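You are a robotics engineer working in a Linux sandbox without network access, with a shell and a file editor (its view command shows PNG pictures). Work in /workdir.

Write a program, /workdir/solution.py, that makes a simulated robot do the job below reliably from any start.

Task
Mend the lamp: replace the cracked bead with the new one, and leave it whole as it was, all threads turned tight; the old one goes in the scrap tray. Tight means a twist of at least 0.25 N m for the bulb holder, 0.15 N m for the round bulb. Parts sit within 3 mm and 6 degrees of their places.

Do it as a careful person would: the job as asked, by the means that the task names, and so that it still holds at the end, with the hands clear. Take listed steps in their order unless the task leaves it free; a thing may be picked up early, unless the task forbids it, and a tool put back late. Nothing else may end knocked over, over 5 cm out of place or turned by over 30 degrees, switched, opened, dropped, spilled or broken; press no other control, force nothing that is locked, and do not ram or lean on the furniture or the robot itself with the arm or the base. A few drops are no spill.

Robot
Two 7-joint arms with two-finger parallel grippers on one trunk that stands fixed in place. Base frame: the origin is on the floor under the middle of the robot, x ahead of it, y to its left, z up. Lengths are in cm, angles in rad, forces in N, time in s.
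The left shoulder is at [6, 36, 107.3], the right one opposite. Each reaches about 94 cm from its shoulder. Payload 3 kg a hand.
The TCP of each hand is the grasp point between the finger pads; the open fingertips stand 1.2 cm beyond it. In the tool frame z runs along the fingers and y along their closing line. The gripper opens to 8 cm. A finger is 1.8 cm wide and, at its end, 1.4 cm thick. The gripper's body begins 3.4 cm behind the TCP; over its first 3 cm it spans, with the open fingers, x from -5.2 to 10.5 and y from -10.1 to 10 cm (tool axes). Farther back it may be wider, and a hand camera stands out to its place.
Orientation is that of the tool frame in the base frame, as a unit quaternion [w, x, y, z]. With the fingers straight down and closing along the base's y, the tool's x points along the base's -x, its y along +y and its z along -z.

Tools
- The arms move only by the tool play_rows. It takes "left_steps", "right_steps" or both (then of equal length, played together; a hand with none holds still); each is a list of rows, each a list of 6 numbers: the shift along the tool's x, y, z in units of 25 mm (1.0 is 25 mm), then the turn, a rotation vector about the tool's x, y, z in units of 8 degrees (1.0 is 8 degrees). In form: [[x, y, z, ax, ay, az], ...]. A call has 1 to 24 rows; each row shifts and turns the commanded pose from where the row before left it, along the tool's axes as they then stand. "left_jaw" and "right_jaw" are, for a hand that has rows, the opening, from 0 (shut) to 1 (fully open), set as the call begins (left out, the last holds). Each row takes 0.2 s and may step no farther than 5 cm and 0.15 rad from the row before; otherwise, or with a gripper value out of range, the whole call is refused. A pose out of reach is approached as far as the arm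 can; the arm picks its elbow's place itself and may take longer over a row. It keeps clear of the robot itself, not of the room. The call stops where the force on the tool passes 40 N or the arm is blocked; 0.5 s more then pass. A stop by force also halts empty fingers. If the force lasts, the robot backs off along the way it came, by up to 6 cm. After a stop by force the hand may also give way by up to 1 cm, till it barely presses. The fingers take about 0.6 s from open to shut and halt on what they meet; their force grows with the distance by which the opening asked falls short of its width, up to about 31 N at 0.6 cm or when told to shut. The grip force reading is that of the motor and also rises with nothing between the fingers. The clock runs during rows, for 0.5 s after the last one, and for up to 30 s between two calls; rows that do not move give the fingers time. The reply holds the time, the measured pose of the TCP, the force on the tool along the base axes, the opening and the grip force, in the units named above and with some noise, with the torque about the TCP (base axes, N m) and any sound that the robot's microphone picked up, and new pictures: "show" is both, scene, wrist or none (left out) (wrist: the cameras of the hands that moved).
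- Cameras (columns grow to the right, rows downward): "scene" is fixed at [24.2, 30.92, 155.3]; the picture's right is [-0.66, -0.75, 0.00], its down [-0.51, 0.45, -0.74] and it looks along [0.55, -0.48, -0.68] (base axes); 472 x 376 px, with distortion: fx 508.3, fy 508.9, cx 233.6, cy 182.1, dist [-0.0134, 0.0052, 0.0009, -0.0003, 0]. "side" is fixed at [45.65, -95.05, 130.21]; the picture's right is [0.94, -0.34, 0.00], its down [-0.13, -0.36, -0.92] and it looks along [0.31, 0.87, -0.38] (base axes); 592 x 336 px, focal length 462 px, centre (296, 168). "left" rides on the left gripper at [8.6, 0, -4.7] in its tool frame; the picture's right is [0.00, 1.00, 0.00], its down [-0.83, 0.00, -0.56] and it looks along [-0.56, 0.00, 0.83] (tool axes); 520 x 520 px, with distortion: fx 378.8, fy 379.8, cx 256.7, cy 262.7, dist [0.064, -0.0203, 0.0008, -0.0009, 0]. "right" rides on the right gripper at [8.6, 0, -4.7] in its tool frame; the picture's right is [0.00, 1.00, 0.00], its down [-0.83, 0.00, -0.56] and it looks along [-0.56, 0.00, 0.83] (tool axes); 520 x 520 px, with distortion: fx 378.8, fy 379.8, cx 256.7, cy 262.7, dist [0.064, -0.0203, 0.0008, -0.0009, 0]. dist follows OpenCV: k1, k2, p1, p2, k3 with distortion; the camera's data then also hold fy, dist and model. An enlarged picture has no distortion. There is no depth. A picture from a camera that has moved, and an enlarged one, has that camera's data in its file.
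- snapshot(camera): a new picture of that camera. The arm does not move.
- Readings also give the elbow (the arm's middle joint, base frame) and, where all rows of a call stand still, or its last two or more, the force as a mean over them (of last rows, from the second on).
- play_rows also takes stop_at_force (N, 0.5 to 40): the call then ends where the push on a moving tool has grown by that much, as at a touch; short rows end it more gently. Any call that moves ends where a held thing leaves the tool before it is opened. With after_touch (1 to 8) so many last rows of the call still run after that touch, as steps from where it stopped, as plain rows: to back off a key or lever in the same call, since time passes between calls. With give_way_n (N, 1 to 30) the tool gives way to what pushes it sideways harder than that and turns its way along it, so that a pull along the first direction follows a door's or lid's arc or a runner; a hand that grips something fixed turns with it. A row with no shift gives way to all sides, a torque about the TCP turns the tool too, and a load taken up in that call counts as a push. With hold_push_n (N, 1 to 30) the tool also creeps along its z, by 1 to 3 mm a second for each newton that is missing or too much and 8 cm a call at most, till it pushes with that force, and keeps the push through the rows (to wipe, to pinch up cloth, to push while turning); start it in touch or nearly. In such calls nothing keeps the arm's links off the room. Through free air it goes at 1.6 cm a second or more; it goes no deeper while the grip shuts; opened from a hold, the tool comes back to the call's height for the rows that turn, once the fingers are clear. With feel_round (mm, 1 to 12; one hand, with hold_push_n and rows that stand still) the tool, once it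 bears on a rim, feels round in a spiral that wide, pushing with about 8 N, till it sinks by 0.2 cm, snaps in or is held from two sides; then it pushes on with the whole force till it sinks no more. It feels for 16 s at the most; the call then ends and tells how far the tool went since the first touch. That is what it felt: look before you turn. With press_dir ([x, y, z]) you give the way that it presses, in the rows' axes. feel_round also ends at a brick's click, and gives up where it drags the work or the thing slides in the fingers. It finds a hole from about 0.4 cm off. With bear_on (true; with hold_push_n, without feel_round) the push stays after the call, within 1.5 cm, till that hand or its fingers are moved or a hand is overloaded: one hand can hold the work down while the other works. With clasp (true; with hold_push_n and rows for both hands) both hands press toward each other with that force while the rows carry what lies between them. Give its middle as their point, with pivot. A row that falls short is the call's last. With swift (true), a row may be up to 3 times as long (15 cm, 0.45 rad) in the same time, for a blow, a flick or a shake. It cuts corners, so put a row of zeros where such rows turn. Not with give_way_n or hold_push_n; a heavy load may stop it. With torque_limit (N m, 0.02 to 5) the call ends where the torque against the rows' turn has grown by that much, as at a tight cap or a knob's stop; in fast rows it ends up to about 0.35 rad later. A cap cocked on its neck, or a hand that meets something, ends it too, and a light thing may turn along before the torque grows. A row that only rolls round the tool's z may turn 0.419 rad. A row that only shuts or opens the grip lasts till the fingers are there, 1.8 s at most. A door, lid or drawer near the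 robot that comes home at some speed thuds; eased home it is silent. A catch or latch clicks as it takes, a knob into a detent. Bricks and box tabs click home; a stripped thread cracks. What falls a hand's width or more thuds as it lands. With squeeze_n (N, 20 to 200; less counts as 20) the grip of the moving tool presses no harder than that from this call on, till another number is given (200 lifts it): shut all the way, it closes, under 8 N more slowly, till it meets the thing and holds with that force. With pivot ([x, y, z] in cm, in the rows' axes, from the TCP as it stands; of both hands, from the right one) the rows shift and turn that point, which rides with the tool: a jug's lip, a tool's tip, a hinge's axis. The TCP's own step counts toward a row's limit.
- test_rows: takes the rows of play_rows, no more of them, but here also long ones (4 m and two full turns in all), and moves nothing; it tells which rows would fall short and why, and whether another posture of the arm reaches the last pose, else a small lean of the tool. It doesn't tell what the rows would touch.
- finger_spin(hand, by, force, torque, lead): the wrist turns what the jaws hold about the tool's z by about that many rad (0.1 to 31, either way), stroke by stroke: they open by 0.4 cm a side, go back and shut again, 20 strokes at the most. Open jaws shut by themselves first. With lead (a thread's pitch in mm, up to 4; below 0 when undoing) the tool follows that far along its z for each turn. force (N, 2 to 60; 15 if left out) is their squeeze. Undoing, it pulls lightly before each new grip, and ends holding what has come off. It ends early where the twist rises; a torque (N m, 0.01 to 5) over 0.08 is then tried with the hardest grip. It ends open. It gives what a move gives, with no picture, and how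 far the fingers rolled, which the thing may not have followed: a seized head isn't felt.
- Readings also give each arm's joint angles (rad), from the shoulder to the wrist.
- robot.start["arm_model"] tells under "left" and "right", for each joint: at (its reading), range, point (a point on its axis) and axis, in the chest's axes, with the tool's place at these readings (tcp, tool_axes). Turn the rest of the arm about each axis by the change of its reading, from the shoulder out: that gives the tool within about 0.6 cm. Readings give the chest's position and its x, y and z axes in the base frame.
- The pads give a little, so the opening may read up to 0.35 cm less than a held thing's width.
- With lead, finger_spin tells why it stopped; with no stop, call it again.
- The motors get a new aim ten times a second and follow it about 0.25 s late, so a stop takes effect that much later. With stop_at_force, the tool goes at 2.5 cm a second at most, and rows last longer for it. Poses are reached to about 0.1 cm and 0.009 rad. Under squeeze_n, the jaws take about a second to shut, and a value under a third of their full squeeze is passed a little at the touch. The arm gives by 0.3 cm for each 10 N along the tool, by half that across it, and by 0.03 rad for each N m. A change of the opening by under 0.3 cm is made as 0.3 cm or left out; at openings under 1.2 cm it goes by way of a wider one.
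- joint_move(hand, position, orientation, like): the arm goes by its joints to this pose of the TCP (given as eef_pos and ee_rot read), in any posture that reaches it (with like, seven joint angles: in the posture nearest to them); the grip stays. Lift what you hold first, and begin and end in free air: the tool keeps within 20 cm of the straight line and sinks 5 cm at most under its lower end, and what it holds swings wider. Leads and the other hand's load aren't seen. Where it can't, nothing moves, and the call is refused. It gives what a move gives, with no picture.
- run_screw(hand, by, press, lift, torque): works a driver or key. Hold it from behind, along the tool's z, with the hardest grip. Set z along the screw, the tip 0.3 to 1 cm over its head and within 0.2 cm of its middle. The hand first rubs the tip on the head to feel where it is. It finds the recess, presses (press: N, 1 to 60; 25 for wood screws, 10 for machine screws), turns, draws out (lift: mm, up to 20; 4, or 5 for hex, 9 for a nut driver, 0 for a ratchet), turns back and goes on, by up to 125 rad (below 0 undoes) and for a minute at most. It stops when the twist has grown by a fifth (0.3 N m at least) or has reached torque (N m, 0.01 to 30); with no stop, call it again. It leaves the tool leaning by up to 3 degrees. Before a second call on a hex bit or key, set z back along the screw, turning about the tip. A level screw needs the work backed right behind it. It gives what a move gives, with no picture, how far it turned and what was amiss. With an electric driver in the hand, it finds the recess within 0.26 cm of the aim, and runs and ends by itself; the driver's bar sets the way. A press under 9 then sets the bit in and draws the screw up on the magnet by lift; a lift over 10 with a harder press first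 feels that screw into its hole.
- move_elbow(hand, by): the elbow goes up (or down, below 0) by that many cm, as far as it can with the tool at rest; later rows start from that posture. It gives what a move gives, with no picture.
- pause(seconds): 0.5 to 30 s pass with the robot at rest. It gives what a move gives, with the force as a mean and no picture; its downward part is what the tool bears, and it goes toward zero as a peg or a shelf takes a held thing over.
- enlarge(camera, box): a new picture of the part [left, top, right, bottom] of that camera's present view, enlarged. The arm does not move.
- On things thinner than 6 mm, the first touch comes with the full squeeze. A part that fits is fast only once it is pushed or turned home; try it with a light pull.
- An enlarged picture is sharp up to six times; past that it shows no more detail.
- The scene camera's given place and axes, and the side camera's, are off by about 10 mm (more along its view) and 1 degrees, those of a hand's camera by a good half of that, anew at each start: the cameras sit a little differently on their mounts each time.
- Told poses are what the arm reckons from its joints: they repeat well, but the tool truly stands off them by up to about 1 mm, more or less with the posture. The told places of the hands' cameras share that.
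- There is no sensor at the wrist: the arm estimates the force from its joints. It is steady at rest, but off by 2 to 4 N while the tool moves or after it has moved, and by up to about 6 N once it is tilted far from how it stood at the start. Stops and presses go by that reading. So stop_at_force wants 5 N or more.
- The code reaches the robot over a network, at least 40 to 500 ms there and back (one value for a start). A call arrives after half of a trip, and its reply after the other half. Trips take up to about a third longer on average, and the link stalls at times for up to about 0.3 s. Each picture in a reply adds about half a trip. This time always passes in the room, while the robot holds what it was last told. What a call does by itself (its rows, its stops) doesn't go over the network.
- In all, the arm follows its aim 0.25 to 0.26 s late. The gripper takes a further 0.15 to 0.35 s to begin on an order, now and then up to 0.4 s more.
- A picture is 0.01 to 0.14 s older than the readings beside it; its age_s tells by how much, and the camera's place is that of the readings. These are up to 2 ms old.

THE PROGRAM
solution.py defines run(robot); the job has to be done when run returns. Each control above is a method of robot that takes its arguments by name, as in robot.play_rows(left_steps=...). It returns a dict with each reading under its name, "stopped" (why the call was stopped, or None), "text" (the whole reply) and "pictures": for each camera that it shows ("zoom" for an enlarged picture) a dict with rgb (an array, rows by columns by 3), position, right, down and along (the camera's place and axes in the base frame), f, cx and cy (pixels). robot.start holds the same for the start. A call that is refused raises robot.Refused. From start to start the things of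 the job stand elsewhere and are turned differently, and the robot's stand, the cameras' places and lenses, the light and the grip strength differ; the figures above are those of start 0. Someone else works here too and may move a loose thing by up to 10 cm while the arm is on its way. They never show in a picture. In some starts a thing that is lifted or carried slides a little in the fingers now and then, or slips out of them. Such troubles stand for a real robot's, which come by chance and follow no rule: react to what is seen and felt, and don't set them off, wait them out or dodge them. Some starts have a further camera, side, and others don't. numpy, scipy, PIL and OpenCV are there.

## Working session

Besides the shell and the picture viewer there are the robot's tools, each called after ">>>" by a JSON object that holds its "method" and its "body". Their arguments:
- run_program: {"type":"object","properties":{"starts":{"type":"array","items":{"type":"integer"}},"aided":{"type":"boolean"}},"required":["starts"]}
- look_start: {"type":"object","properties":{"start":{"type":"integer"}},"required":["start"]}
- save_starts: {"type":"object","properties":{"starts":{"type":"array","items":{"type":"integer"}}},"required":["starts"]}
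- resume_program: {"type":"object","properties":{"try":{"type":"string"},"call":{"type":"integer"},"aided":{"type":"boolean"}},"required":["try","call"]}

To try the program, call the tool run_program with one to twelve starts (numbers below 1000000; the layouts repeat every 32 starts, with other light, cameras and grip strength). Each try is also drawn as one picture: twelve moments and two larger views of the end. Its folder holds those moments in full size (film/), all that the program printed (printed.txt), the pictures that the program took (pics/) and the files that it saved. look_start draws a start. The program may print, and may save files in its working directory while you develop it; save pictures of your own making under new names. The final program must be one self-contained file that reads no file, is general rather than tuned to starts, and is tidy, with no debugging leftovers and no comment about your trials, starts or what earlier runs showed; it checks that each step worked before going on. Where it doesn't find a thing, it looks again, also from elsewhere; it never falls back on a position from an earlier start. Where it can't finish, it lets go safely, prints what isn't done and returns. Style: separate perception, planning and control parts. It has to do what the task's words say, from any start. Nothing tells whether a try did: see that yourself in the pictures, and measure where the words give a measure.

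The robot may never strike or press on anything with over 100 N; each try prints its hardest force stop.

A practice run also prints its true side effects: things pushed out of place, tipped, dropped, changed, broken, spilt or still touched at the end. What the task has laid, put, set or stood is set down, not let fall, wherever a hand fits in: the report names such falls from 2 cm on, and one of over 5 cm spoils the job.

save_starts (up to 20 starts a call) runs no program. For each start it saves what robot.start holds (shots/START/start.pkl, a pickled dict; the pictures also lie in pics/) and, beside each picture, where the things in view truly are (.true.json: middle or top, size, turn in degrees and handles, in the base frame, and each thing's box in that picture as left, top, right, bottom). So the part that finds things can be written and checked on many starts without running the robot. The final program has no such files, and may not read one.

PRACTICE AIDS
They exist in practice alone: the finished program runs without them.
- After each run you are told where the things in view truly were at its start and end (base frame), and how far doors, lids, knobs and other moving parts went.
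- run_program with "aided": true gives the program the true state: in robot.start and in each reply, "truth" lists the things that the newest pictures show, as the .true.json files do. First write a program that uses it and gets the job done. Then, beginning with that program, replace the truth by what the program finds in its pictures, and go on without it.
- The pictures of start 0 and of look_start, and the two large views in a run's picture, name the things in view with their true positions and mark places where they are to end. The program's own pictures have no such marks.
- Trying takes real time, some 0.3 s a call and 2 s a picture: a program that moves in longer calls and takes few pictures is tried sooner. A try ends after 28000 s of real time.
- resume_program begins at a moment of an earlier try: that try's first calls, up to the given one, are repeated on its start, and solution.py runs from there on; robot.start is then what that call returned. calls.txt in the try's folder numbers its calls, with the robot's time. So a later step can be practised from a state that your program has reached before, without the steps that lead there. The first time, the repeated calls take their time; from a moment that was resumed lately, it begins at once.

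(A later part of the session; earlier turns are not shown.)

```bash
cd /workdir; sed -n 270,560p src/40_job.py; cat dev/q13.py; cat /tmp/tray_before.txt
```

```text
        for _ in range(5):
            planned = self.scene.place(part)
            plan = self.planner.grip(arm, part, for_rod)
            self.space.travel(arm, plan, f'take the {part.name}', part.width + 1.6)
            stayed = self.space.locate(arm, part)
            error = point_on(self.scene.place(part), part.grip) - point_on(planned, part.grip)
            if np.linalg.norm(error) > 0.8 or np.linalg.norm((self.scene.place(part) - planned)[3:5]) > 0.2:
                continue
            goal = shifted(plan.pose, error)
            arm.move(*self.planner.route(arm, goal)[2 * stayed:], opening=part.width + 1.6)
            if not (arm.feel_toward(backed_off(goal, 0.8), 0.45, 8) or arm.feel_toward(goal, 0.12, 8)):
                return arm.settle(goal)
            if np.linalg.norm((arm.pose - goal)[:3]) < 0.3:
                return arm.move(at_height(goal, arm.pose[2] + 0.1))
            arm.move(backed_off(goal, APPROACH))
        raise Trouble(f'the fingers did not get round the {part.name}')

    def take(self, arm, part, for_rod=False):
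        scene = self.scene
        self.space.use(arm)
        self.reach_for(arm, part, for_rod)
        place = scene.place(part)
        arm.taken_at = tilt_of(place)
        if part is TOP and part in scene.stack:
            self.thread.undo()
        else:
            arm.shut_on(part)
            arm.hold(part, place)
        scene.forget(part)
        self.lift(arm)
        self.space.look(arm)

    def lift(self, arm):
        """Raise the held part off the table, or up over the rod's tip."""
        place, tip = arm.load(), self.scene.rod_tip()
        rise = max(tip[2] + 1.0 - place[2], 0) if apart(place, tip) < 1.0 else 1.5
        goal = shifted(arm.aim, rise * UP)
        if all(arm.feel_toward(goal, 0.4, 8) for _ in range(2)):
            raise Trouble(f'the {arm.held.name} is stuck')

    def let_go(self, arm, gap=1.4):
        """Open the fingers, draw back, and see where the part is."""
        part, place = arm.held, arm.load()
        arm.held = None
        self.scene.put(part, place)
        arm.set_opening(part.width + gap)
        arm.move(backed_off(arm.aim, APPROACH))
        self.space.locate(arm, part, place)

    def set_aside(self, arm, users, avoid=()):
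        """Stand the held part on a free spot that the given arms reach."""
        part, before = arm.held, np.inf
        for _ in range(3):
            plan = self.planner.setting_aside(arm, users, avoid)
            self.space.travel(arm, plan, f'set the {part.name} down')
            self.space.look(arm)
            goal = at_height(plan.pose, arm.height_to_rest(self.scene.table.level))
            arm.move(shifted(goal, 3 * UP))
            early = arm.lower(goal)
            # If it bears as early in a second place, it has slid in the fingers.
            if early < (1.4 if fallen(arm.load()) else 0.6) or abs(early - before) < 0.2:
                return self.let_go(arm)
            avoid, before = [*avoid, (goal, 6)], early
        raise Trouble(f'something is in the way wherever the {part.name} is to stand')

    def discard(self, arm):
        """Lay the cracked bead in the tray."""
        scene = self.scene
        for _ in range(4):
            planned = scene.places[TRAY]
            plan = self.planner.discarding(arm)
            self.space.travel(arm, Plan(shifted(plan.pose, 3 * UP), plan.margin), 'reach the scrap tray')
            if self.space.locate(arm, TRAY) and apart(scene.places[TRAY], planned) < 1.0:
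                goal = shifted(plan.pose, (scene.places[TRAY] - planned)[:3])
                resting = arm.height_to_rest(scene.table.level + TRAY_FLOOR)
                goal[2] = max(goal[2] - 0.35, resting)
                arm.move(shifted(goal, 3 * UP))
                if arm.lower(goal, 0.9 * (goal[2] == resting)) < 0.8:
                    return self.let_go(arm, 0.6)
        raise Trouble('the cracked bead did not go into the scrap tray')

    def thread_on(self, arm):
        """Bring the held part down over the rod's tip, trying round about if it stands on it. True if it went on."""
        tip, unloaded = self.scene.rod_tip(), arm.force
        over = arm.tool_for(upright(tip + 0.7 * UP, arm.load()[5]))
        for aside in self.ROUND_ABOUT:
            arm.sink_to(shifted(over, aside))
            arm.feel_toward(shifted(arm.aim, -2.0 * UP), 0.1, FIRM)
            if arm.load()[2] < tip[2] - 0.26:
                return arm.held is not TOP or self.thread.catch(unloaded)
            self.lift(arm)
        return False

    def put_on_rod(self, arm):
        scene, part = self.scene, arm.held
        for _ in range(4):
            plan = self.planner.mounting(arm)
            over = shifted(plan.pose, UP * (scene.rod_tip()[2] + 0.8 - scene.seat()[2]))
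            self.space.travel(arm, Plan(over, plan.margin), f'put the {part.name} on the rod')
            if self.space.locate(arm, BASE) and self.thread_on(arm):
                break
        else:
            raise Trouble(f'the {part.name} did not find the rod')
        if part is not TOP:
            seated = shifted(arm.aim, UP * (scene.seat()[2] - arm.load()[2]))
            short = self.planner.rise_for_rod(shifted(seated, -0.5 * UP))
            if arm.lower(shifted(seated, UP * max(short - 0.5, 0)), max(0.5 - short, 0)) > 0.6:
                raise Trouble(f'the {part.name} did not go down to its seat')
        self.let_go(arm)

    def recover(self):
        """After a mishap: put down what is held, draw back, and find the part again."""
        arm, scene, part = self.space.active, self.scene, self.part
        if arm.held:
            try:
                self.lift(arm)
                return self.set_aside(arm, [arm])
            except Trouble:
                if arm.held:
                    arm.feel_toward(at_height(arm.aim, scene.table.level + 1.3), 0.2, 6)
                    arm.held = None
        if part is not None and not arm.resting:
            fell = upright(arm.pose)
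            arm.set_opening(max(arm.width + 0.6, part.width + 1.6))
            arm.move(backed_off(arm.aim, APPROACH))
            self.space.locate(arm, part, scene.things().get(part, fell))


# ======================================================================================
# The order of the work
# ======================================================================================

class Job:
    """Decides from the state of the lamp what is to be done next."""

    MENDED = [NEW_BEAD, RING, COLLAR, TOP]
    MOST_STEPS = 40

    def __init__(self, robot):
        self.space = Workspace(robot)
        self.thread = Thread(self.space)
        self.hands = Hands(self.space, self.thread)
        self.scene, self.planner = self.space.scene, self.space.planner
        self.right, self.left = self.space.right, self.space.left
        self.checked = False

    def scrapped(self):
        place = self.scene.places.get(OLD_BEAD)
        return place is not None and self.scene.in_tray(place)

    def next_step(self):
        """What is to be done next, in words and as a function; None when the job is done."""
        scene, stack = self.scene, self.scene.stack
        if not self.space.surveyed:
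            return 'finding the things', self.space.survey
        for part in (*self.MENDED, OLD_BEAD, TRAY):
            if scene.place(part) is None:
                return f'finding the {part.name}', lambda: self.search(part)
        if stack != self.MENDED[:len(stack)] and stack[-1] is not OLD_BEAD:
            return f'taking the {stack[-1].name} off', lambda: self.move_aside(self.right, stack[-1], [self.right])
        if not self.scrapped():
            return 'putting the cracked bead in the scrap tray', self.scrap
        if stack != self.MENDED:
            part = self.MENDED[len(stack)]
            return f'putting the {part.name} on', lambda: self.mount(part)
        if not self.thread.twist:
            return 'turning the top tight', self.tighten
        return None if self.checked else ('the last check', self.check)

    def move_aside(self, arm, part, users, avoid=()):
        self.hands.take(arm, part)
        self.hands.set_aside(arm, users, avoid)

    def make_room(self, part):
        """Move away what keeps the hand from a part."""
        other = self.planner.hindrance(self.right, part)
        if other is None:
            raise Trouble(f'there is no room to take the {part.name}')
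        self.move_aside(self.right, other, [self.right], [(self.scene.place(part), 16)])

    def search(self, part):
        """Look again for a lost part. It may have rolled under the shade, so a top that stands aside is moved."""
        top = self.scene.places.get(TOP)
        if top is not None and not fallen(top):
            self.move_aside(self.right, TOP, [self.right], [(top, 12)])
        self.space.locate(self.space.active, part, top)

    def abler(self, plan_for):
        """The arm with more room for something, the right one if it has enough, and its margin."""
        right = plan_for(self.right).margin
        left = plan_for(self.left).margin if right < FAIR else -np.inf
        return (self.left, left) if left > right else (self.right, right)

    def scrap(self):
        giver, _ = self.abler(self.planner.discarding)
        if OLD_BEAD in self.scene.stack:
            taker = self.right
        elif self.planner.grip(giver, OLD_BEAD).margin > SCANT:
            taker = giver
        else:
            taker, margin = self.abler(lambda arm: self.planner.grip(arm, OLD_BEAD))
            if margin < LEAST:
                return self.make_room(OLD_BEAD)
        self.hands.take(taker, OLD_BEAD)
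        if taker is giver:
            self.hands.discard(giver)
        else:
            self.hands.set_aside(taker, [self.right, self.left])

    def mount(self, part):
        place = self.scene.place(part)
        if part is TOP and upturned(place):
            part = TOP_BY_HOLDER
        direct = -np.inf if fallen(place) else self.planner.grip(self.right, part, for_rod=True).margin
        if direct < FAIR:
            arm, margin = self.abler(lambda arm: self.planner.grip(arm, part))
            if max(margin, direct) < LEAST:
                return self.make_room(part)
            if margin > direct + 0.4 or direct < LEAST:
                return self.move_aside(arm, part, [self.right] if arm is self.right else [self.right, self.left])
        self.hands.take(self.right, part, for_rod=True)
        self.hands.put_on_rod(self.right)

    def tighten(self):
        arm = self.right
        self.space.use(arm)
        self.hands.reach_for(arm, TOP)
        self.thread.do_up()
        arm.move(backed_off(arm.aim, APPROACH))

    def check(self):
        """See that the top is right down on the collar."""
        arm, scene, eyes = self.right, self.scene, self.space.eyes
        self.space.use(arm)
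        for view in self.space.views_round(arm, scene.places[BASE]):
            top = eyes.on_rod(view, TOP) if eyes.follow_base(view) else None
            if top is not None:
                break
        else:
            raise Trouble('the lamp is not seen whole')
        if top[2] > scene.seat(TOP)[2] + 0.25:
            self.thread.twist = 0.0
            raise Trouble('the top is not right down on the collar')
        self.checked = True

    def undone(self):
        """What the task still wants, in words."""
        stack = self.scene.stack
        wants = [] if self.scrapped() else ['the cracked bead is not in the scrap tray']
        wants += [f'the {part.name} is not in its place' for count, part in enumerate(self.MENDED, 1)
                  if stack[:count] != self.MENDED[:count]]
        return wants + ([] if self.checked else ['the top is not known to be tight on its seat'])

    def work(self):
        """Go on till the job is done or too much has gone wrong, then draw the hand back."""
        mishaps = []
        for _ in range(self.MOST_STEPS):
            step = self.next_step()
            if step is None or mishaps and mishaps.count(mishaps[-1]) > 3:
                break
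            mishap = attempt(*step)
            if mishap:
                mishaps.append(mishap)
                attempt('recovering', self.hands.recover)
        attempt('drawing the hand back', lambda: self.space.rest(self.space.active))


def attempt(name, step):
    """Do a step. If it goes wrong, or its pictures cannot be made sense of, prints and returns why."""
    try:
        step()
    except (Trouble, ValueError, cv2.error) as trouble:
        print(f'Trouble with {name}: {trouble}.')
        return f'{name}: {trouble}'
    return None


def run(robot):
    job = Job(robot)
    job.work()
    undone = job.undone()
    if undone:
        print(f'The lamp is not mended: {"; ".join(undone)}.')
    else:
        print(f'The lamp is mended, tight to {job.thread.twist:.2f} N m, and the cracked bead is in the scrap tray.')
from dbg import *
import sys
RUNS='026_start0 026_start1 026_start2 030_start3 026_start4 025_start5 025_start6 026_start7 026_start8 030_start9 025_start10 025_start11 025_start12 025_start13 026_start14 024_start15 030_start16 024_start17 038_start18 024_start19 030_start20 024_start21 024_start22 024_start23 023_start24 026_start25 023_start26 024_start27 024_start28 025_start29 026_start30 023_start31'.split()
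def scene_for(run):
    J,d=rebuild(run); sc=J.scene; R,L=J.right,J.left
    i=[i for i in d if i['cam']=='right' and i['state']['held'] and i['state']['held'][0]=='cracked bead'][0]; s2,_,_=state(i); sc.places=s2.places; sc.stack=[]
    R.read(i['read']); R.aim=R.pose.copy(); R.hold(OLD_BEAD,np.array(i['state']['held'][1]))
    x,y,z=L.model.shoulder; put(L,upright([x+30,1.25*y,z+6])); L.resting=True
    t=[i['truth']['scrap'] for i in d if 'scrap' in i['truth']][0]; est=sc.places[TRAY][5]; sc.places[TRAY][5]=np.radians(t['yaw'])
    return J,abs(np.sin(est-sc.places[TRAY][5]))
def desc(J,arm):
    p=J.planner.discarding(arm); T=J.scene.places[TRAY]; y=axes_of(p.pose)[:,1]
    a=np.degrees(np.arctan2(y[1],y[0])-T[5])%180
    return '%s m%4.1f z%.1f tilt%2d line%2d'%(arm.side[0],p.margin,p.pose[2]-T[2],np.degrees(tilt_of(p.pose)),min(a,180-a)),p.margin
if __name__=='__main__':
  for run in RUNS:
    J,off=scene_for(run); s,m=desc(J,J.right)
    if m<FAIR: s+=' '+desc(J,J.left)[0]
    print(run[9:].rjust(2),'X' if off>.7 else ' ',s,flush=True)
 0   r m 1.8 z2.8 tilt29 line41
 1   r m-0.7 z3.9 tilt45 line40 l m 2.1 z2.9 tilt15 line32
 2   r m 1.7 z2.9 tilt12 line36
 3   r m 1.3 z2.8 tilt29 line 6
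 4   r m 2.4 z2.8 tilt 0 line41
 5   r m 2.1 z2.9 tilt32 line29
 6   r m 1.4 z2.8 tilt32 line27
 7   r m 1.5 z4.0 tilt45 line41
 8   r m 1.0 z2.7 tilt45 line19 l m 0.7 z2.8 tilt44 line 3
 9   r m 2.4 z2.9 tilt15 line39
10   r m 0.9 z3.3 tilt45 line 4 l m 0.7 z2.8 tilt32 line20
11   r m 2.3 z2.9 tilt 0 line34
12   r m 1.7 z2.8 tilt32 line33
13   r m 1.9 z2.9 tilt12 line36
14   r m 2.0 z2.8 tilt12 line37
15   r m 2.5 z2.9 tilt 0 line38
16   r m-14.4 z3.9 tilt54 line43 l m 2.0 z4.0 tilt32 line56
17   r m 1.6 z2.8 tilt29 line30
18 X r m 1.5 z2.8 tilt32 line63
19   r m 1.7 z2.8 tilt19 line40
20   r m 0.9 z2.8 tilt32 line54 l m 1.2 z2.9 tilt19 line36
21   r m 2.2 z3.3 tilt43 line55
22   r m 0.1 z3.9 tilt44 line66 l m 0.9 z4.0 tilt45 line85
23   r m 1.8 z2.9 tilt19 line41
24   r m 2.2 z2.9 tilt 0 line35
25 X r m 1.3 z3.2 tilt54 line18
26   r m 0.3 z3.8 tilt54 line32 l m 1.8 z2.9 tilt15 line29
27   r m 0.8 z2.7 tilt45 line46 l m 0.7 z2.8 tilt29 line28
28   r m 2.5 z2.8 tilt 0 line38
29   r m 2.3 z2.9 tilt 0 line32
30   r m 1.4 z2.8 tilt19 line30
31   r m-192.1 z2.8 tilt45 line 7 l m 1.2 z2.8 tilt32 line29
```

```bash
cd /workdir; cat src/10_perception.py
```

```text
# ======================================================================================
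# Perception
# ======================================================================================

# Least and greatest hue, and least saturation, with the table's grey taken as neutral.
HUES = {'green': (105, 160, 0.25), 'teal': (165, 200, 0.28), 'orange': (6, 24, 0.55),
        'red': (-18, 9, 0.45), 'brass': (24, 58, 0.42)}
MOUNT_SPREAD = np.array([0.5, 0.5, 0.7, 0.008, 0.008, 0.008])


@dataclass(frozen=True, eq=False)
class Piece:
    """A convex piece of one colour, as a cloud of points."""
    colour: str
    points: np.ndarray

    def placed(self, pose):
        return Piece(self.colour, self.points @ frame_of(pose).T + pose[:3])

    def raised(self, height):
        return Piece(self.colour, self.points + UP * height)


def turned_piece(colour, profile):
    """The body of revolution with this profile of radii and heights."""
    angles = np.linspace(0, 2 * np.pi, 48, endpoint=False)
    return Piece(colour, np.array([(r * np.cos(a), r * np.sin(a), z) for r, z in profile for a in angles]))


def round_piece(colour, radius, half_height, middle, latitude):
    angles = np.linspace(-latitude, latitude, 19)
    return turned_piece(colour, zip(radius * np.cos(angles), middle + half_height * np.sin(angles)))


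def tray_piece(corner=1.2):
    wall = turned_piece('red', [(corner - 0.3, 0), (corner, TRAY.height - 0.1)]).points
    return Piece('red', wall + np.sign(wall + 1e-9) * [*(TRAY_SIZE / 2 - corner), 0])


def finger_pieces(pose, opening):
    one = np.array([(x * wide, opening / 2 + y, z) for x in (-1, 1)
                    for wide, thick, z in ((1.0, 1.6, 1.35), (1.4, 4.0, -3.4)) for y in (-0.05, thick)])
    return [Piece('black', (one * [1, side, 1]) @ FINGERS_DOWN).placed(pose) for side in (-1, 1)]


BEAD_PIECE = turned_piece('teal', [(r, 1.7 + side * z) for r, z in ((2.3, 0), (2.22, 0.55), (1.82, 1.22), (1.12, 1.7))
                                   for side in (-1, 1)])
BEAD_HOLE = turned_piece('dark', [(0.6, 3.4)])
BULB = round_piece('pale', 2.23, 2.22, TOP.grip, 1.5)
NUT = turned_piece('brass', [(1.3, 0), (1.3, 1.2)])
FLANGE = turned_piece('brass', [(1.9, 1.3), (1.9, 1.65)])
LOOSE_SHADE = [turned_piece('green', [(1.55, -0.2), (3.3, 0.35), (4.58, 1.1), (4.58, 1.2)]),
               turned_piece('green', [(1.55, -1.2), (1.55, -0.1)])]
RING_PIECE = turned_piece('brass', [(1.39, 0), (1.39, RING.height)])

# The first piece of each shape is the one by whose colour it is looked for.
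SHAPES = {
    NEW_BEAD: [BEAD_PIECE, BEAD_HOLE],
    OLD_BEAD: [BEAD_PIECE, BEAD_HOLE],
    RING: [RING_PIECE],
    COLLAR: [turned_piece('black', [(1.19, 0), (1.19, COLLAR.height)])],
    TOP: [turned_piece('green', [(1.5, 1.7), (3.2, 2.6), (4.58, SHADE_HEIGHT)]),
          BULB, NUT, turned_piece('brass', [(1.2, 3.4)])],
    BASE: [Piece('orange', BEAD_PIECE.points).raised(FOOT_HEIGHT),
           turned_piece('pale', [(5.99, 0), (5.99, 1.9), (5.75, FOOT_HEIGHT - 0.05)])],
    TRAY: [tray_piece()],
}


def shape_of(part, pose):
    """The part's pieces in its own frame. A fallen top shows its side, and its loose shade is cocked."""
    if part != TOP or not fallen(pose):
        return SHAPES[part]
    slid, cocked = (1.2, 0.17) if upturned(pose) else (0.35, -0.17)
    lean = cocked * unit(pose[3:] * [1, 1, 0]) @ frame_of(pose)
    return [piece.placed(np.r_[0, 0, 2.85 + slid, lean[:2], 0]) for piece in LOOSE_SHADE] + [BULB, NUT, FLANGE]


def pieces_of(part, pose):
    return [piece.placed(pose) for piece in shape_of(part, pose)]


def solid(part, pose):
    return np.vstack([piece.points for piece in pieces_of(part, pose)])


def ramp(values, zero, one):
    return np.clip((values - zero) / (one - zero), 0, 1)


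def sample(image, pixels):
    """The image's values at an array of pixel positions; zero outside it."""
    shape = pixels.shape[:-1]
    rows = pixels.reshape(-1, shape[-1], 2).astype(np.float32)
    return cv2.remap(image, rows, None, cv2.INTER_LINEAR).reshape(*shape, *image.shape[2:])


class Camera:
    """What is learnt of a hand's camera: how it sits on its mount, and how it shows the table's grey."""

    def __init__(self):
        self.mount = np.zeros(6)
        self.grey = None
        self.calibrated = False


class View:
    """A hand camera's picture, freed of distortion and colour cast."""

    def __init__(self, camera, picture, tool, opening):
        self.camera, self.tool = camera, tool
        self.foreground = finger_pieces(tool, opening)
        self.focal, self.centre = picture['f'], np.array([picture['cx'], picture['cy']])
        self.position = np.array(picture['position'], float)
        self.axes = Rotation.from_matrix(np.array([picture[k] for k in ('right', 'down', 'along')]).T).as_matrix()
        rgb, self.covered = self.undistorted(picture)
        if camera.grey is None:
            _, saturation, value = cv2.split(cv2.cvtColor(rgb, cv2.COLOR_RGB2HSV))
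            camera.grey = np.median(rgb[(saturation < 0.25) & (value > 0.15) & (self.clear() > 0)], axis=0)
        self.rgb = rgb / camera.grey
        self.hsv = cv2.cvtColor(cv2.GaussianBlur(self.rgb, (0, 0), 0.8), cv2.COLOR_RGB2HSV)
        self.masks = {}

    def undistorted(self, picture):
        """The picture as a pinhole camera would take it, and a mask of the pixels that it covers."""
        rgb = np.asarray(picture['rgb'], np.float32) / 255
        size = rgb.shape[1::-1]
        lens, pinhole = (np.array([[self.focal, 0, self.centre[0]], [0, fy, self.centre[1]], [0, 0, 1]])
                         for fy in (picture.get('fy', self.focal), self.focal))
        distortion = np.array(picture.get('dist', np.zeros(5)), float)
        source, _ = cv2.initUndistortRectifyMap(lens, distortion, None, pinhole, size, cv2.CV_32FC2)
        covered = ((source > 2) & (source < np.array(size) - 3)).all(-1)
        return cv2.remap(rgb, source, None, cv2.INTER_LINEAR, borderMode=cv2.BORDER_REPLICATE), covered.astype(np.uint8)

    def local(self, points, mount=None):
        """The points in the camera's own axes."""
        mount = self.camera.mount if mount is None else mount
        return ((points - self.position) @ self.axes - mount[:3]) @ Rotation.from_rotvec(mount[3:]).as_matrix()

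    def project(self, points):
        local = self.local(points)
        return self.centre + self.focal * local[..., :2] / np.maximum(local[..., 2:], 1.0)

    def outline(self, piece):
        """Evenly spaced points round the piece's outline, their pixels and the outward normals."""
        pixels = self.project(piece.points)
        hull = cv2.convexHull(pixels.astype(np.float32), returnPoints=False)[:, 0]
        loop = np.r_[hull, hull[0]]
        way = np.r_[0, np.cumsum(np.linalg.norm(np.diff(pixels[loop], axis=0), axis=1))]
        stops = np.linspace(0, way[-1], int(np.clip(way[-1] / 5, 24, 140)), endpoint=False)
        points = np.stack([np.interp(stops, way, column) for column in piece.points[loop].T], 1)
        pixels = self.project(points)
        tangents = np.roll(pixels, -1, 0) - np.roll(pixels, 1, 0)
        return points, pixels, unit(tangents[:, ::-1] * [1, -1])

    def clear(self, pieces=()):
        """A mask of the pixels outside the fingers, what they hold, and these pieces."""
        mask = self.covered.copy()
        for piece in [*self.foreground, *pieces]:
            pixels = np.clip(self.project(piece.points), -5000, 5000).round().astype(np.int32)
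            cv2.fillConvexPoly(mask, cv2.convexHull(pixels), 0)
        return mask

    def hidden(self, points, piece, alike):
        """Which of the points lie behind the piece, or before it if it is too much alike to show an edge."""
        _, rim, normals = self.outline(piece)
        inside = (self.project(points) @ normals.T - (rim * normals).sum(1)).max(1) < 3
        farther = np.linalg.norm(points - self.position, axis=1) > np.linalg.norm(piece.points.mean(0) - self.position)
        return inside & (alike | farther & (points[:, 2] < piece.points[:, 2].max() - 0.15))

    def mask(self, colour):
        """How much each pixel has this colour, from 0 to 1."""
        if colour not in self.masks:
            hue, saturation, value = cv2.split(self.hsv)
            if colour == 'pale':
                mask = ramp(value, 1.0, 1.25) * ramp(saturation, 0.35, 0.25)
            elif colour == 'dark':
                mask = ramp(value, 0.6, 0.4)
            elif colour == 'black':
                mask = ramp(value, 0.55, 0.4) * ramp(saturation, 0.6, 0.45)
            else:
                low, high, least = HUES[colour]
                off = np.abs((hue - (low + high) / 2 + 180) % 360 - 180) - (high - low) / 2
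                mask = ramp(off, 3, -1) * ramp(saturation, least - 0.1, least + 0.05) * ramp(value, 0.08, 0.16)
            if colour == 'brass':
                glare = ramp((self.rgb * self.camera.grey)[..., :2].min(2), 0.88, 0.95)
                mask = np.maximum(mask, glare)
            self.masks[colour] = mask.astype(np.float32)
        return self.masks[colour]

    def edges(self, colour, pixels, normals, reach, gloss):
        """How far along each normal the colour ends in a sharp edge, and whether one was found.

        Over the last few pixels, as many as gloss tells, a sheen may hide the colour.
        """
        steps = np.arange(-reach - gloss - 3, reach + 6)
        lines = pixels[:, None] + steps[:, None] * normals[:, None]
        aside = normals[:, None, ::-1] * [1, -1]
        rgb = np.mean([sample(self.rgb, lines + k * aside) for k in (-1.5, 0, 1.5)], axis=0)
        contrast = np.linalg.norm(np.gradient(rgb, axis=1), axis=2)
        mask = sample(self.mask(colour), lines)
        tried = np.flatnonzero(np.abs(steps) <= reach)
        before, here, after = (contrast[:, tried + k] for k in (-1, 0, 1))
        sharpness = (here >= np.maximum(before, after)) * (here - (contrast[:, tried - 3] + contrast[:, tried + 3]) / 2)
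        inside = np.max([mask[:, tried - k] * (1 - 0.5 * k / (gloss + 3)) for k in range(2, gloss + 4)], axis=0)
        outside = (mask[:, tried + 2] + mask[:, tried + 4]) / 2
        score = np.sqrt(ramp(sharpness, 0.01, 0.2)) * inside * (1 - 0.85 * outside)
        best = np.arange(len(pixels)), np.argmax(score * np.exp(-0.5 * (steps[tried] / reach) ** 2), axis=1)
        fraction = (before - after)[best] / np.minimum(2 * (before + after - 2 * here)[best], -1e-6)
        return steps[tried][best[1]] + np.clip(fraction, -0.5, 0.5), score[best] > 0.14

    @cached_property
    def bare_table(self):
        """A mask of the wide, smooth, grey regions."""
        _, saturation, value = cv2.split(self.hsv)
        smooth = np.log(cv2.GaussianBlur(self.rgb, (0, 0), 1.2) + 0.05)
        slope = np.sqrt(sum((g ** 2).sum(2) for g in np.gradient(smooth, axis=(0, 1))))
        plain = (saturation < 0.22) & (value > 0.35) & (value < 1.5) & (slope < 0.045) & (self.clear() > 0)
        regions, count = ndimage.label(ndimage.binary_opening(plain, iterations=2))
        index = np.arange(1, count + 1)
        wide = ndimage.sum_labels(plain, regions, index) > 0.04 * plain.size
        grey = np.abs(ndimage.mean(value, regions, index) - 0.95) < 0.3
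        return ndimage.binary_dilation(np.isin(regions, index[wide & grey]), iterations=2).astype(np.uint8)


@dataclass
class Match:
    """The edges found for a shape in one view."""
    points: np.ndarray      # on the shape, in its own frame
    planes: np.ndarray      # normals of the planes through the camera that should touch it there
    shown: float            # the share of the outline that nothing hides
    support: float          # the share of that which lies on an edge


def match(view, shape, pose, others, reach):
    """Look for the shape's outline near where the pose puts it."""
    own, clear = [piece.placed(pose) for piece in shape], view.clear()
    points, planes = [np.zeros((0, 3))], [np.zeros((0, 3))]
    whole = shown = supported = 0
    for piece in own:
        rim, pixels, normals = view.outline(piece)
        seen = (sample(clear, pixels + 3 * normals) > 0) & (sample(clear, pixels - 3 * normals) > 0)
        for other in own + others:
            if other is not piece and seen.any():
                seen &= ~view.hidden(rim, other, fallen(pose) and other.colour == piece.colour)
        whole, shown = whole + len(seen), shown + seen.sum()
        if seen.any():
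            rim, pixels, normals = rim[seen], pixels[seen], normals[seen]
            offsets, found = view.edges(piece.colour, pixels, normals, reach, len(seen) // 12)
            across = ((pixels - view.centre) * normals).sum(1) + offsets
            points.append((rim[found] - pose[:3]) @ frame_of(pose))
            planes.append(unit(np.c_[normals, -across / view.focal])[found])
            supported += np.sum(found & (np.abs(offsets) < 1.3 + len(seen) / 70))
    return Match(np.vstack(points), np.vstack(planes), shown / whole, supported / max(shown, 1))


def fit(views, shape, pose, spread, others, mount_spread=np.zeros(6), reaches=(24, 10, 5, 3)):
    """Move the shape, and the camera on its mount, till the outline lies on edges in all views.

    The spreads tell how far each number may be expected to be off. Returns the pose and the matches.
    """
    camera = views[0].camera
    spread = np.r_[spread, mount_spread]
    free = spread > 0
    prior, state = np.r_[pose, camera.mount * ~free[6:]], np.r_[pose, camera.mount]

    def unpack(scaled):
        full = prior.copy()
        full[free] += scaled * spread[free]
        return full

    def residuals(scaled, matches, tolerance):
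        full = unpack(scaled)
        frame = frame_of(full[:6])
        off = np.concatenate([view.focal * (unit(view.local(m.points @ frame.T + full[:3], full[6:])) * m.planes).sum(1)
                              for view, m in zip(views, matches)])
        return np.r_[0.5 * np.sign(off) * np.sqrt(np.log1p((off / tolerance) ** 2)), scaled]

    for reach in reaches:
        matches = [match(view, shape, state[:6], others, reach) for view in views]
        start = (state - prior)[free] / spread[free]
        state = unpack(least_squares(residuals, start, args=(matches, reach / 5), method='lm', xtol=1e-3).x)
        camera.mount = state[6:]
    return state[:6], [match(view, shape, state[:6], others, 4) for view in views]


def blobs(view, piece, height, around, span, clear):
    """Points at this height near another, where the piece's colour forms a blob of its size; the best first."""
    radius = np.linalg.norm(piece.points[:, :2], axis=1).max()
    x, y = np.meshgrid(*(c + np.arange(-span - radius, span + radius, radius / 5) for c in around[:2]))
    plane = np.dstack([x, y, np.full_like(x, height)])
    laid = sample(view.mask(piece.colour) * clear, view.project(plane))
    response = cv2.GaussianBlur(laid, (0, 0), 3) - cv2.GaussianBlur(laid, (0, 0), 6)
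    peaks = (response == ndimage.maximum_filter(response, 7)) & (response > 0.1)
    return plane[peaks][np.argsort(-response[peaks])]


class TableMap:
    """The table's level and edges, and a height map of whatever stands on it besides the known things."""

    LOW, HIGH = np.array([30, -75, 0]), np.array([118, 60, 30])

    def __init__(self, level, views, known):
        self.level = level
        cells = np.moveaxis(np.mgrid[tuple(map(slice, self.LOW, self.HIGH))], 0, -1) + UP * level
        # Space that is seen against bare table is empty.
        empty, other = np.zeros(cells.shape[:3], bool), np.zeros(cells.shape[:2], bool)
        for view in views:
            pixels = view.project(cells)
            unknown = ndimage.binary_erosion(view.clear(known), iterations=8) & (view.bare_table == 0)
            empty |= sample(view.bare_table, pixels) > 0
            other |= sample(unknown.astype(np.uint8), pixels[:, :, 0]) > 0
        regions, _ = ndimage.label(ndimage.binary_opening(empty[..., 0], iterations=2))
        if not regions.any():
            raise Trouble('the table was not seen')
        ground = cells[:, :, 0]
        top = ground[regions == 1 + np.argmax(np.bincount(regions.ravel())[1:])]
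        self.front, self.left = np.percentile(top[:, 0], 0.5) - 0.5, np.percentile(top[:, 1], 99.5) + 0.5
        taken = other & ~empty[..., 0] & (ground[..., 0] > self.front + 2) & (ground[..., 1] < self.left - 2)
        for piece in known:
            if piece.points[:, 2].min() < level + 1:
                middle = piece.points.mean(0)
                taken &= apart(ground, middle) > apart(piece.points, middle).max() + 1.0
        taken = ndimage.binary_opening(taken, np.ones((2, 2)))
        filled = taken[..., None] & np.logical_and.accumulate(~empty, axis=2)
        self.field = ndimage.distance_transform_edt(~filled) - 0.5 if filled.any() else np.full(filled.shape, 99.0)

    def distance(self, points):
        """From points to the nearest thing on the map."""
        index = points - self.LOW - UP * self.level
        inside = np.clip(index, 0, self.HIGH - self.LOW - 1)
        within = ndimage.map_coordinates(self.field, np.moveaxis(inside, -1, 0), order=1)
        return np.hypot(np.maximum(within, 0), np.linalg.norm(index - inside, axis=-1))


@dataclass
class Sighting:
    pose: np.ndarray
    shown: float
    support: float


class Eyes:
    """Finds the things in views, and keeps the scene up to date."""

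    # Besides upright, a dropped part may come to rest at these tilts.
    TILTS = {TOP: np.radians([61, 130]), RING: [np.pi / 2], COLLAR: [np.pi / 2]}
    # The least share of the outline that must be in sight, and of that on edges, for a find to count.
    ENOUGH = {RING: (0.6, 0.7), COLLAR: (0.6, 0.7), NEW_BEAD: (0.5, 0.55), OLD_BEAD: (0.5, 0.45),
              TOP: (0.3, 0.6), BASE: (0.25, 0.6), TRAY: (0.45, 0.5)}

    def __init__(self, scene):
        self.scene = scene

    def shape(self, part, pose=None):
        if part is not BASE:
            return shape_of(part, pose)
        shape = SHAPES[BASE] + [RING_PIECE.raised(BASE_SEAT - RING.height)]
        covered = BASE_SEAT + sum(p.height for p in self.scene.stack)
        if covered < BASE.height:
            shape.append(turned_piece('brass', [(0.5, covered), (0.5, BASE.height - 0.15), (0.38, BASE.height)]))
        return shape

    def pieces(self, without=()):
        return [piece.placed(pose) for part, pose in self.scene.things().items() if part not in without
                for piece in self.shape(part, pose) if piece is not BEAD_HOLE]

    def whole_lamp(self):
        """The base and all that is on it, as one shape."""
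        shape, height = self.shape(BASE), BASE_SEAT
        for part in self.scene.stack:
            shape = shape + [piece.raised(height) for piece in SHAPES[part] if piece is not BEAD_HOLE]
            height += part.height
        return shape

    # ---- the first survey

    def find_lamp(self, views):
        """Find the whole lamp while the table's level is not known yet. True if it was found."""
        shape = self.whole_lamp()
        bead, shade = (next(p for p in shape if p.colour == colour) for colour in ('orange', 'green'))
        guesses = []
        for view in views:
            for level in view.position[2] - np.arange(30, 70, 2.0):
                beads, shades = (blobs(view, p, level + p.points[:, 2].mean(), view.position, 50, view.clear())[:4]
                                 for p in (bead, shade))
                guesses += [(apart(a, b), upright([*a[:2], level])) for a in beads for b in shades]
        for _, guess in sorted(guesses, key=lambda g: g[0])[:6]:
            views[0].camera.mount = np.zeros(6)
            pose, matches = fit(views, shape, guess, [2, 2, 2, 0, 0, 0], [], MOUNT_SPREAD)
            if any(m.shown > 0.3 and m.support > 0.55 for m in matches):
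                self.scene.places[BASE] = pose
                return True
        return False

    def calibrate(self, views, spread):
        """Fit the camera's mount to views of the lamp, whose place is known to this spread."""
        scene = self.scene
        scene.places[BASE], matches = fit(views, self.whole_lamp(), scene.places[BASE], [spread] * 3 + [0] * 3,
                                          self.pieces((BASE, TRAY, *scene.stack)), MOUNT_SPREAD, (40, 24, 10, 5, 3))
        views[0].camera.calibrated = np.median([m.support for m in matches]) > 0.6

    def map_table(self, views):
        self.scene.table = TableMap(self.scene.places[BASE][2], views, self.pieces())

    # ---- single things

    def refine(self, view, part, pose, spread, reaches=(24, 10, 5, 3)):
        """Fit a part to one view; it tilts about the point by which it is gripped."""
        shape = [piece.raised(-part.grip) for piece in self.shape(part, pose)]
        centred = np.r_[point_on(pose, part.grip), pose[3:]]
        centred, (found,) = fit([view], shape, centred, spread, self.pieces((part, TRAY)), reaches=reaches)
        return Sighting(np.r_[point_on(centred, -part.grip), centred[3:]], found.shown, found.support)

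    def counts(self, part, sighting):
        shown, support = self.ENOUGH[part]
        return sighting.shown > shown and sighting.support > support

    def looks_right(self, view, part, pose):
        """Is the silhouette filled with the part's colour? Only the cracked bead has pale chips."""
        if part is BASE:
            return True
        key, *rest = pieces_of(part, pose)
        inside = ndimage.binary_erosion(view.clear([key]) < view.clear(rest), iterations=2)
        if not inside.any() or view.mask(key.colour)[inside].mean() < (0.3 if part is TRAY else 0.5):
            return False
        chips = ndimage.binary_opening(inside & (view.mask('pale') > 0.5) & (view.hsv[..., 0] < 80))
        return key.colour != 'teal' or (chips.sum() > 0.025 * inside.sum()) == (part is OLD_BEAD)

    def on_table(self, view, part, point):
        """Is there bare table round the point, or the lamp's foot or the tray under it?"""
        table = self.scene.table
        angles = np.linspace(0, 2 * np.pi, 32, endpoint=False)
        around = view.project(point + (1.3 * part.radius + 0.6) * np.c_[np.cos(angles), np.sin(angles), 0 * angles])
        bare = sample(view.bare_table, around).sum() / max(sample(view.clear(), around).sum(), 8)
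        within = point[0] > table.front and point[1] < table.left
        return within and (bare > 0.2 or part is BASE or self.level_under(part, point) > table.level)

    def level_under(self, part, point):
        return self.scene.table.level if part in (BASE, TRAY) else self.scene.level_at(point)

    def resting(self, part, point, tilt, way):
        """The pose in which the part rests at this tilt, with its first piece over the point."""
        pose = np.array([0, 0, 0, -tilt * np.sin(way), tilt * np.cos(way), way])
        aside = point - pieces_of(part, pose)[0].points.mean(0)
        return shifted(pose, [*aside[:2], self.level_under(part, point) - solid(part, pose)[:, 2].min()])

    def candidates(self, view, part, around, span):
        """Points near another where the part's colour shows on the table or on the lamp's foot."""
        key, level = SHAPES[part][0], self.scene.table.level
        clear = view.clear([p for p in self.pieces((part,)) if p.colour == key.colour])
        return [p for rise in (0, FOOT_HEIGHT)
                for p in blobs(view, key, level + rise + key.points[:, 2].mean(), around, span, clear)
                if abs(self.level_under(part, p) - level - rise) < 1 and self.on_table(view, part, p)][:6]

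    def standing(self, view, part, points):
        """Fits of the upright part at these points."""
        spins = np.arange(6) * np.pi / 6 if part is TRAY else [0]
        return [self.refine(view, part, self.resting(part, p, 0, spin), [1.5, 1.5, 0.04, 0, 0, 0.3 * (part is TRAY)])
                for p in points for spin in spins]

    def lying(self, view, part, points, last):
        """Fits of the fallen part at these points, and at its last known pose."""
        poses = [self.resting(part, p, tilt, way) for p in points for tilt in self.TILTS.get(part, ())
                 for way in np.arange(8) * np.pi / 4] + [last] * int(fallen(last))
        reaches = (48, 24, 10, 5, 3) if part == TOP else (24, 10, 5, 3)
        found = [self.refine(view, part, pose, [1.5, 1.5, 0.1, 0.2, 0.2, 0], reaches) for pose in poses]
        return [s for s in found if s.support > 0.85 or part not in (RING, COLLAR)]

    def find(self, view, part, around, span):
        """The pose of a thing that rests within the span of another pose, or None."""
        points = self.candidates(view, part, around, span)
        found = self.standing(view, part, points)
        if not any(self.counts(part, s) and s.support > 0.85 for s in found):
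            found += self.lying(view, part, points[:3], around)
        found = [s for s in found if self.counts(part, s) and self.looks_right(view, part, s.pose)]
        if not found:
            return None
        best = max(found, key=lambda s: s.support - 0.005 * apart(s.pose, around) - 0.05 * tilt_of(s.pose))
        if part in (RING, COLLAR) and fallen(best.pose):
            # From above, one that lies flat looks much like one on its edge, and is far more likely.
            flat, = self.standing(view, part, [point_on(best.pose, part.grip)])
            best = flat if flat.support > 0.5 else best
        return best.pose

    def on_rod(self, view, part):
        """The part's pose if it is on top of the stack, or None."""
        if part == TOP:
            found = self.refine(view, part, self.scene.seat(part), [0.2, 0.2, 0.5, 0, 0, 0])
        else:
            found = self.refine(view, part, self.scene.seat(part), [0.12, 0.12, 0.08, 0, 0, 0], (6, 4, 3))
        seen = found.shown > 0.2 and found.support > 0.35 and self.looks_right(view, part, found.pose)
        return found.pose if seen else None

    def follow_base(self, view):
        """Take the base's place anew if the view shows it. True if it does."""
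        found = self.refine(view, BASE, self.scene.places[BASE], [0.5, 0.5, 0.08, 0, 0, 0])
        pose = found.pose if self.counts(BASE, found) else self.find(view, BASE, found.pose, 20)
        if pose is not None:
            self.scene.places[BASE] = pose
        return pose is not None

    def spot(self, view, part, around):
        """Look for a thing on the rod, then near a point, then all over the table. True if it was seen."""
        scene = self.scene
        if part is BASE:
            return self.follow_base(view)
        if part not in scene.places:
            self.follow_base(view)
        below = [p for p in scene.stack if p is not part]
        without = Eyes(replace(scene, stack=below))
        pose = None if part is TRAY or TOP in below else without.on_rod(view, part)
        for span in (3, 40):
            pose = without.find(view, part, around, span) if pose is None else pose
        if pose is not None:
            scene.put(part, pose)
        return pose is not None

    def in_hand(self, view, part, expected):
        """The pose of a held part, which may have slid or swung in the fingers."""
        if fallen(expected):
            return expected
        spread = [0.06, 0.06, 0.5, 0.04, 0.04, 0] if part is TOP else [0.15, 0.15, 0.5, 0, 0, 0]
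        found = max((self.refine(view, part, shifted(expected, -slid * UP), spread) for slid in (0, 0.7, 1.4)),
                    key=lambda s: s.support - 0.1 * abs(s.pose[2] - expected[2]))
        return found.pose if found.support > 0.35 else expected
```

```bash
cd /workdir; cat dev/dbg.py; cat dev/q12.py; cat dev/hooks.py; ls runs/038_start18; cat runs/038_start18/printed.txt | head -40
```

```text
# offline replay helper for new-format runs
from offp import *
def entry(run,n):
    return [i for i in load(run) if i['n']==n][0]
def state(i):
    st=i['state']; cam=Camera(); cam.mount=np.array(st['mount']); cam.grey=np.array(st['grey'],np.float32) if st['grey'] else None; cam.calibrated=True
    sc=Scene(places={PARTS[k]:np.array(v) for k,v in st['places'].items()},stack=[PARTS[k] for k in st['stack']])
    class T: level=sc.places[BASE][2]; front=40; left=50
    sc.table=T; v=view_of(i,cam)
    if st['held']: v.held=PARTS[st['held'][0]],np.array(st['held'][1])
    return sc,Eyes(sc),v
def rebuild(run):
    """Job with the table map of a new-format run, and the places known at its end."""
    import os
    n=int(run.split('start')[1]); J=Job(FakeRobot(n)); f=f'/workdir/dev/cache_{run}.pkl'
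    d=load(run)
    if not os.path.exists(f):
        S=[i for i in d if i['label'].startswith('survey')]; after=d[len(S)]
        sc,E,_=state(after); cam=_.camera
        V=[view_of(i,cam) for i in S]; E.map_table(V)
        pickle.dump((sc.table.__dict__,{p.name:v for p,v in sc.places.items()}),open(f,'wb'))
    t,pl=pickle.load(open(f,'rb')); T=TableMap.__new__(TableMap); T.__dict__=t
    J.scene.table=T; J.scene.places={PARTS[k]:v for k,v in pl.items()}
    return J,d
def fp(p): return '%s m%.1f'%(np.r_[p.pose[:3].round(1),np.degrees(p.pose[3:]).round(0)],p.margin)
from dbg import *
def measure(v,part,pose):
    key,*rest=pieces_of(part,pose)
    inside=ndimage.binary_erosion(v.clear([key])<v.clear(rest),iterations=2)
    if inside.sum()<200 or v.mask('teal')[inside].mean()<.5: return None
    value=v.hsv[...,2]; around=cv2.morphologyEx(value,cv2.MORPH_CLOSE,np.ones((7,7)))
    core=ndimage.binary_erosion(inside,iterations=2)
    return [100*(core&(value<k*around)).sum()/max(core.sum(),1) for k in (.8,.7)]+[inside.sum()]
def scan(run,part,step=1,flip=False):
    out=[]
    for i in load(run)[10::step]:
        t=i['truth'].get(TRUE_NAME[part])
        if not t or i['cam'] not in('left','right') or t['centre'][2]>76.3 or (t['tilt']>150)!=flip or not i['state']['grey']: continue
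        sc,E,v=state(i); pose=upright(np.array(t['centre'])-[0,0,1.7])
        px=v.project(pose[:3])
        if v.local(pose[:3])[2]<5 or px.min()<20 or px.max()>500: continue
        s=E.refine(v,part,pose,[.3,.3,.04,0,0,0])
        if not E.counts(part,s): continue
        m=measure(v,part,s.pose)
        if m: out.append(m)
    return np.array(out)
A=scan('038_start18',OLD_BEAD,flip=True); print('upside down',len(A)); print(A[:,0].round(1)); print(A[:,1].round(1))
for r in ('038_start18','038_start2016','038_start2021','030_start3','030_start16','027_start1003','027_start1006','027_start1010'):
    B=scan(r,NEW_BEAD,2)
    if len(B): print(r,len(B),'new bead max',B[:,:2].max(0).round(1),'median',np.median(B[:,:2],0).round(1))


import builtins as _b, json as _json, functools as _ft, traceback as _tb, time as _time
np.set_printoptions(precision=2,suppress=True,linewidth=200)
_LOG=open('log.txt','w'); _IDX=open('index.jsonl','w')
TRUE_NAME={NEW_BEAD:'new bead',OLD_BEAD:'cracked bead',RING:'brass ring',COLLAR:'black collar',TOP:'bulb holder',BASE:'orange bead',TRAY:'scrap'}
def log(*a): _b.print(*a,file=_LOG,flush=True)
class DEV:
    truth={}; label=[]; n=0; t=0; last={}; job=None; before=[]
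def _fmt(a):
    if isinstance(a,Part): return a.name
    if isinstance(a,Arm): return a.side
    if isinstance(a,Plan): return f'Plan({a.pose} m{a.margin:.1f})'
    if isinstance(a,Sighting): return f'Sight({a.pose} shown {a.shown:.2f} sup {a.support:.2f})'
    if isinstance(a,View): return 'view'
    if isinstance(a,np.ndarray): return str(a) if a.size<10 else f'<{a.shape}>'
    if isinstance(a,(float,np.floating)): return '%.2f'%a
    if isinstance(a,(list,tuple,set)): return '('+', '.join(_fmt(x) for x in list(a)[:4])+')'
    return 'fn' if callable(a) else str(a)[:60]
def _truth(o):
    T=o.get('truth',[]); ob=[t for t in T if t['name']=='orange bead']
    if ob: DEV.truth['orange bead']=ob[0]
    for t in T:
        if t['name']=='brass ring' and ('orange bead' not in DEV.truth or abs(t['centre'][2]-80.1)<0.15 and apart(t['centre'],DEV.truth['orange bead']['centre'])<1): continue
        old=DEV.truth.get(t['name']); DEV.truth[t['name']]=t; c=lambda t:np.array(t.get('centre',t.get('top')))
        if old and t['name'] in('lamp leaflet','bulb stand','scrap') and np.linalg.norm(c(t)-c(old))>.25: log('   MOVED',t['name'],c(old),'->',c(t))
def _true(part):
    t=DEV.truth.get(TRUE_NAME[part])
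    if t is None: return None
    return np.array([*t['top'][:2],74.]) if part is TRAY else np.array([*t['centre'][:2],74.]) if part is BASE else np.array(t['centre'])
def _err(part,pose):
    t=_true(part)
    if t is None or pose is None: return ''
    return 'ERR %s tilt %d/%s'%(point_on(pose,0 if part in(TRAY,BASE) else 1.7 if part is TOP else part.height/2)-t,np.degrees(tilt_of(pose)),DEV.truth[TRUE_NAME[part]].get('tilt'))
class Spy:
    def __init__(s,r): s.r=r; s.start=r.start; s.Refused=r.Refused; _truth(r.start); DEV.last=r.start
    def __getattr__(s,name):
        f=getattr(s.r,name)
        def g(**k):
            for h in DEV.before: h(s.r,k)
            o=f(**k); DEV.n+=1; _truth(o)
            if 'right_eef_pos' in o:
                DEV.last=o; DEV.t=o['time']; h='left' if 'left_steps' in k or k.get('hand')=='left' else 'right'
                ex=[l for l in o['text'].split('\n') if not l.startswith(('left','right','chest','time','picture','Picture'))]
                now={t['name']:t for t in o.get('truth',[])}; hb=''
                if 'bulb holder' in now and 'marble lamp foot' in now and 87<now['bulb holder']['centre'][2]<89 and 92<o['right_eef_pos'][2]<94.5:
                    hb=' foot %d hold %d z%.1f'%(now['marble lamp foot']['yaw'],(now['bulb holder']['yaw']-now['marble lamp foot']['yaw']+180)%360-180,now['bulb holder']['foot_top_z'][0])
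                log(f"      [{DEV.n}] {DEV.t:.1f} {h[0]} n{len(k.get(h+'_steps',[]))}",' '.join(f'{a}={_fmt(b)}' for a,b in k.items() if 'steps' not in a),np.array(o[h+'_eef_pos']),'F',np.array(o.get(h+'_mean force',o[h+'_wrist_force'])).round(1),'M',o[h+'_moment'][2],'w',o[h+'_width'],'q4 %.2f q7 %.2f'%(o[h+'_joint angles'][3],o[h+'_joint angles'][6])+hb,*(e[:130] for e in ex if 'show' not in k))
            for cam,p in (o.get('pictures') or {}).items():
                J=DEV.job; a=getattr(J,cam) if cam in("left","right") else None
                _IDX.write(_json.dumps(dict(n=DEV.n,label=' / '.join(DEV.label),cam=cam,truth=DEV.truth,read={x:b for x,b in DEV.last.items() if x.startswith(('left','right'))},
                    state=dict(places={p.name:v.tolist() for p,v in J.scene.places.items()},stack=[p.name for p in J.scene.stack],held=a and a.held and [a.held.name,a.load().tolist()],mount=a and a.camera.mount.tolist(),grey=a and a.camera.grey is not None and a.camera.grey.tolist())))+'\n'); _IDX.flush()
            return o
        return g
def _trace(cls,*names,quiet=False):
    for n in names:
        def wrap(f,n=n):
            @_ft.wraps(f)
            def g(self,*a,**k):
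                head=' '.join([n,*map(_fmt,a)]); t=_time.process_time()
                if not quiet: log('>',head)
                DEV.label.append(' '.join([n,*(x.name for x in a if isinstance(x,Part))]))
                try: r=f(self,*a,**k)
                except Exception as e: log(f'! {n}',type(e).__name__,e); raise
                finally: DEV.label.pop()
                ex=''
                if n=='spot': ex=('ROD ' if a[1] in self.scene.stack else '')+f'{self.scene.place(a[1])} '+_err(a[1],self.scene.place(a[1]))
                if n=='in_hand': ex='shift %s '%(r-a[2])[:3]+_err(a[1],r)
                if n=='follow_base': ex=_err(BASE,self.scene.places[BASE])
                if n=='calibrate': ex=f'{a[0][0].camera.mount[:3]} {np.degrees(a[0][0].camera.mount[3:])} {a[0][0].camera.calibrated} '+_err(BASE,self.scene.places[BASE])
                if r is not None or quiet: log('<',head if quiet else n,'=',_fmt(r),ex,'cpu %.1f'%(_time.process_time()-t) if _time.process_time()-t>1 else '')
                return r
            return g
        setattr(cls,n,wrap(getattr(cls,n)))
_trace(Job,'make_room','move_aside','scrap','mount','tighten','check')
_trace(Hands,'reach_for','take','lift','let_go','set_aside','discard','thread_on','put_on_rod','recover')
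_trace(Thread,'holds','undo','do_up','turn_by_feel')
_trace(Workspace,'confirm','rest','look_at','locate','survey')
_trace(Eyes,'find_lamp','calibrate','spot','in_hand','follow_base',quiet=True)
_trace(Planner,'grip','mounting','setting_aside','discarding','vantage',quiet=True)
_init=Job.__init__
def _ji(s,r): _init(s,r); DEV.job=s
Job.__init__=_ji
_run=run
def run(robot):
    spy=Spy(robot)
    try:
        _run(spy); DEV.label=['end']; spy.snapshot(camera='scene')
        for n in [*TRUE_NAME.values(),'round bulb','marble lamp foot']:
            t=DEV.truth.get(n)
            if t: log('END',n,t.get('centre',t.get('top')),'tilt',t.get('tilt'),'yaw',t.get('yaw'))
    except Exception: log(_tb.format_exc()); _b.print(_tb.format_exc()[-600:])
calls.txt
film
film.png
index.jsonl
log.txt
pics
printed.txt
solution.py
Trouble with putting the cracked bead in the scrap tray: the cracked bead is nowhere to be seen.
Trouble with recovering: the cracked bead is nowhere to be seen.
Trouble with finding the cracked bead: there is no room to set the lamp top down.
Trouble with finding the cracked bead: there is no room to set the lamp top down.
Trouble with finding the cracked bead: there is no room to set the lamp top down.
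Trouble with finding the cracked bead: there is no room to set the lamp top down.
The lamp is not mended: the cracked bead is not in the scrap tray; the new bead is not in its place; the ring is not in its place; the collar is not in its place; the lamp top is not in its place; the top is not known to be tight on its seat.
```

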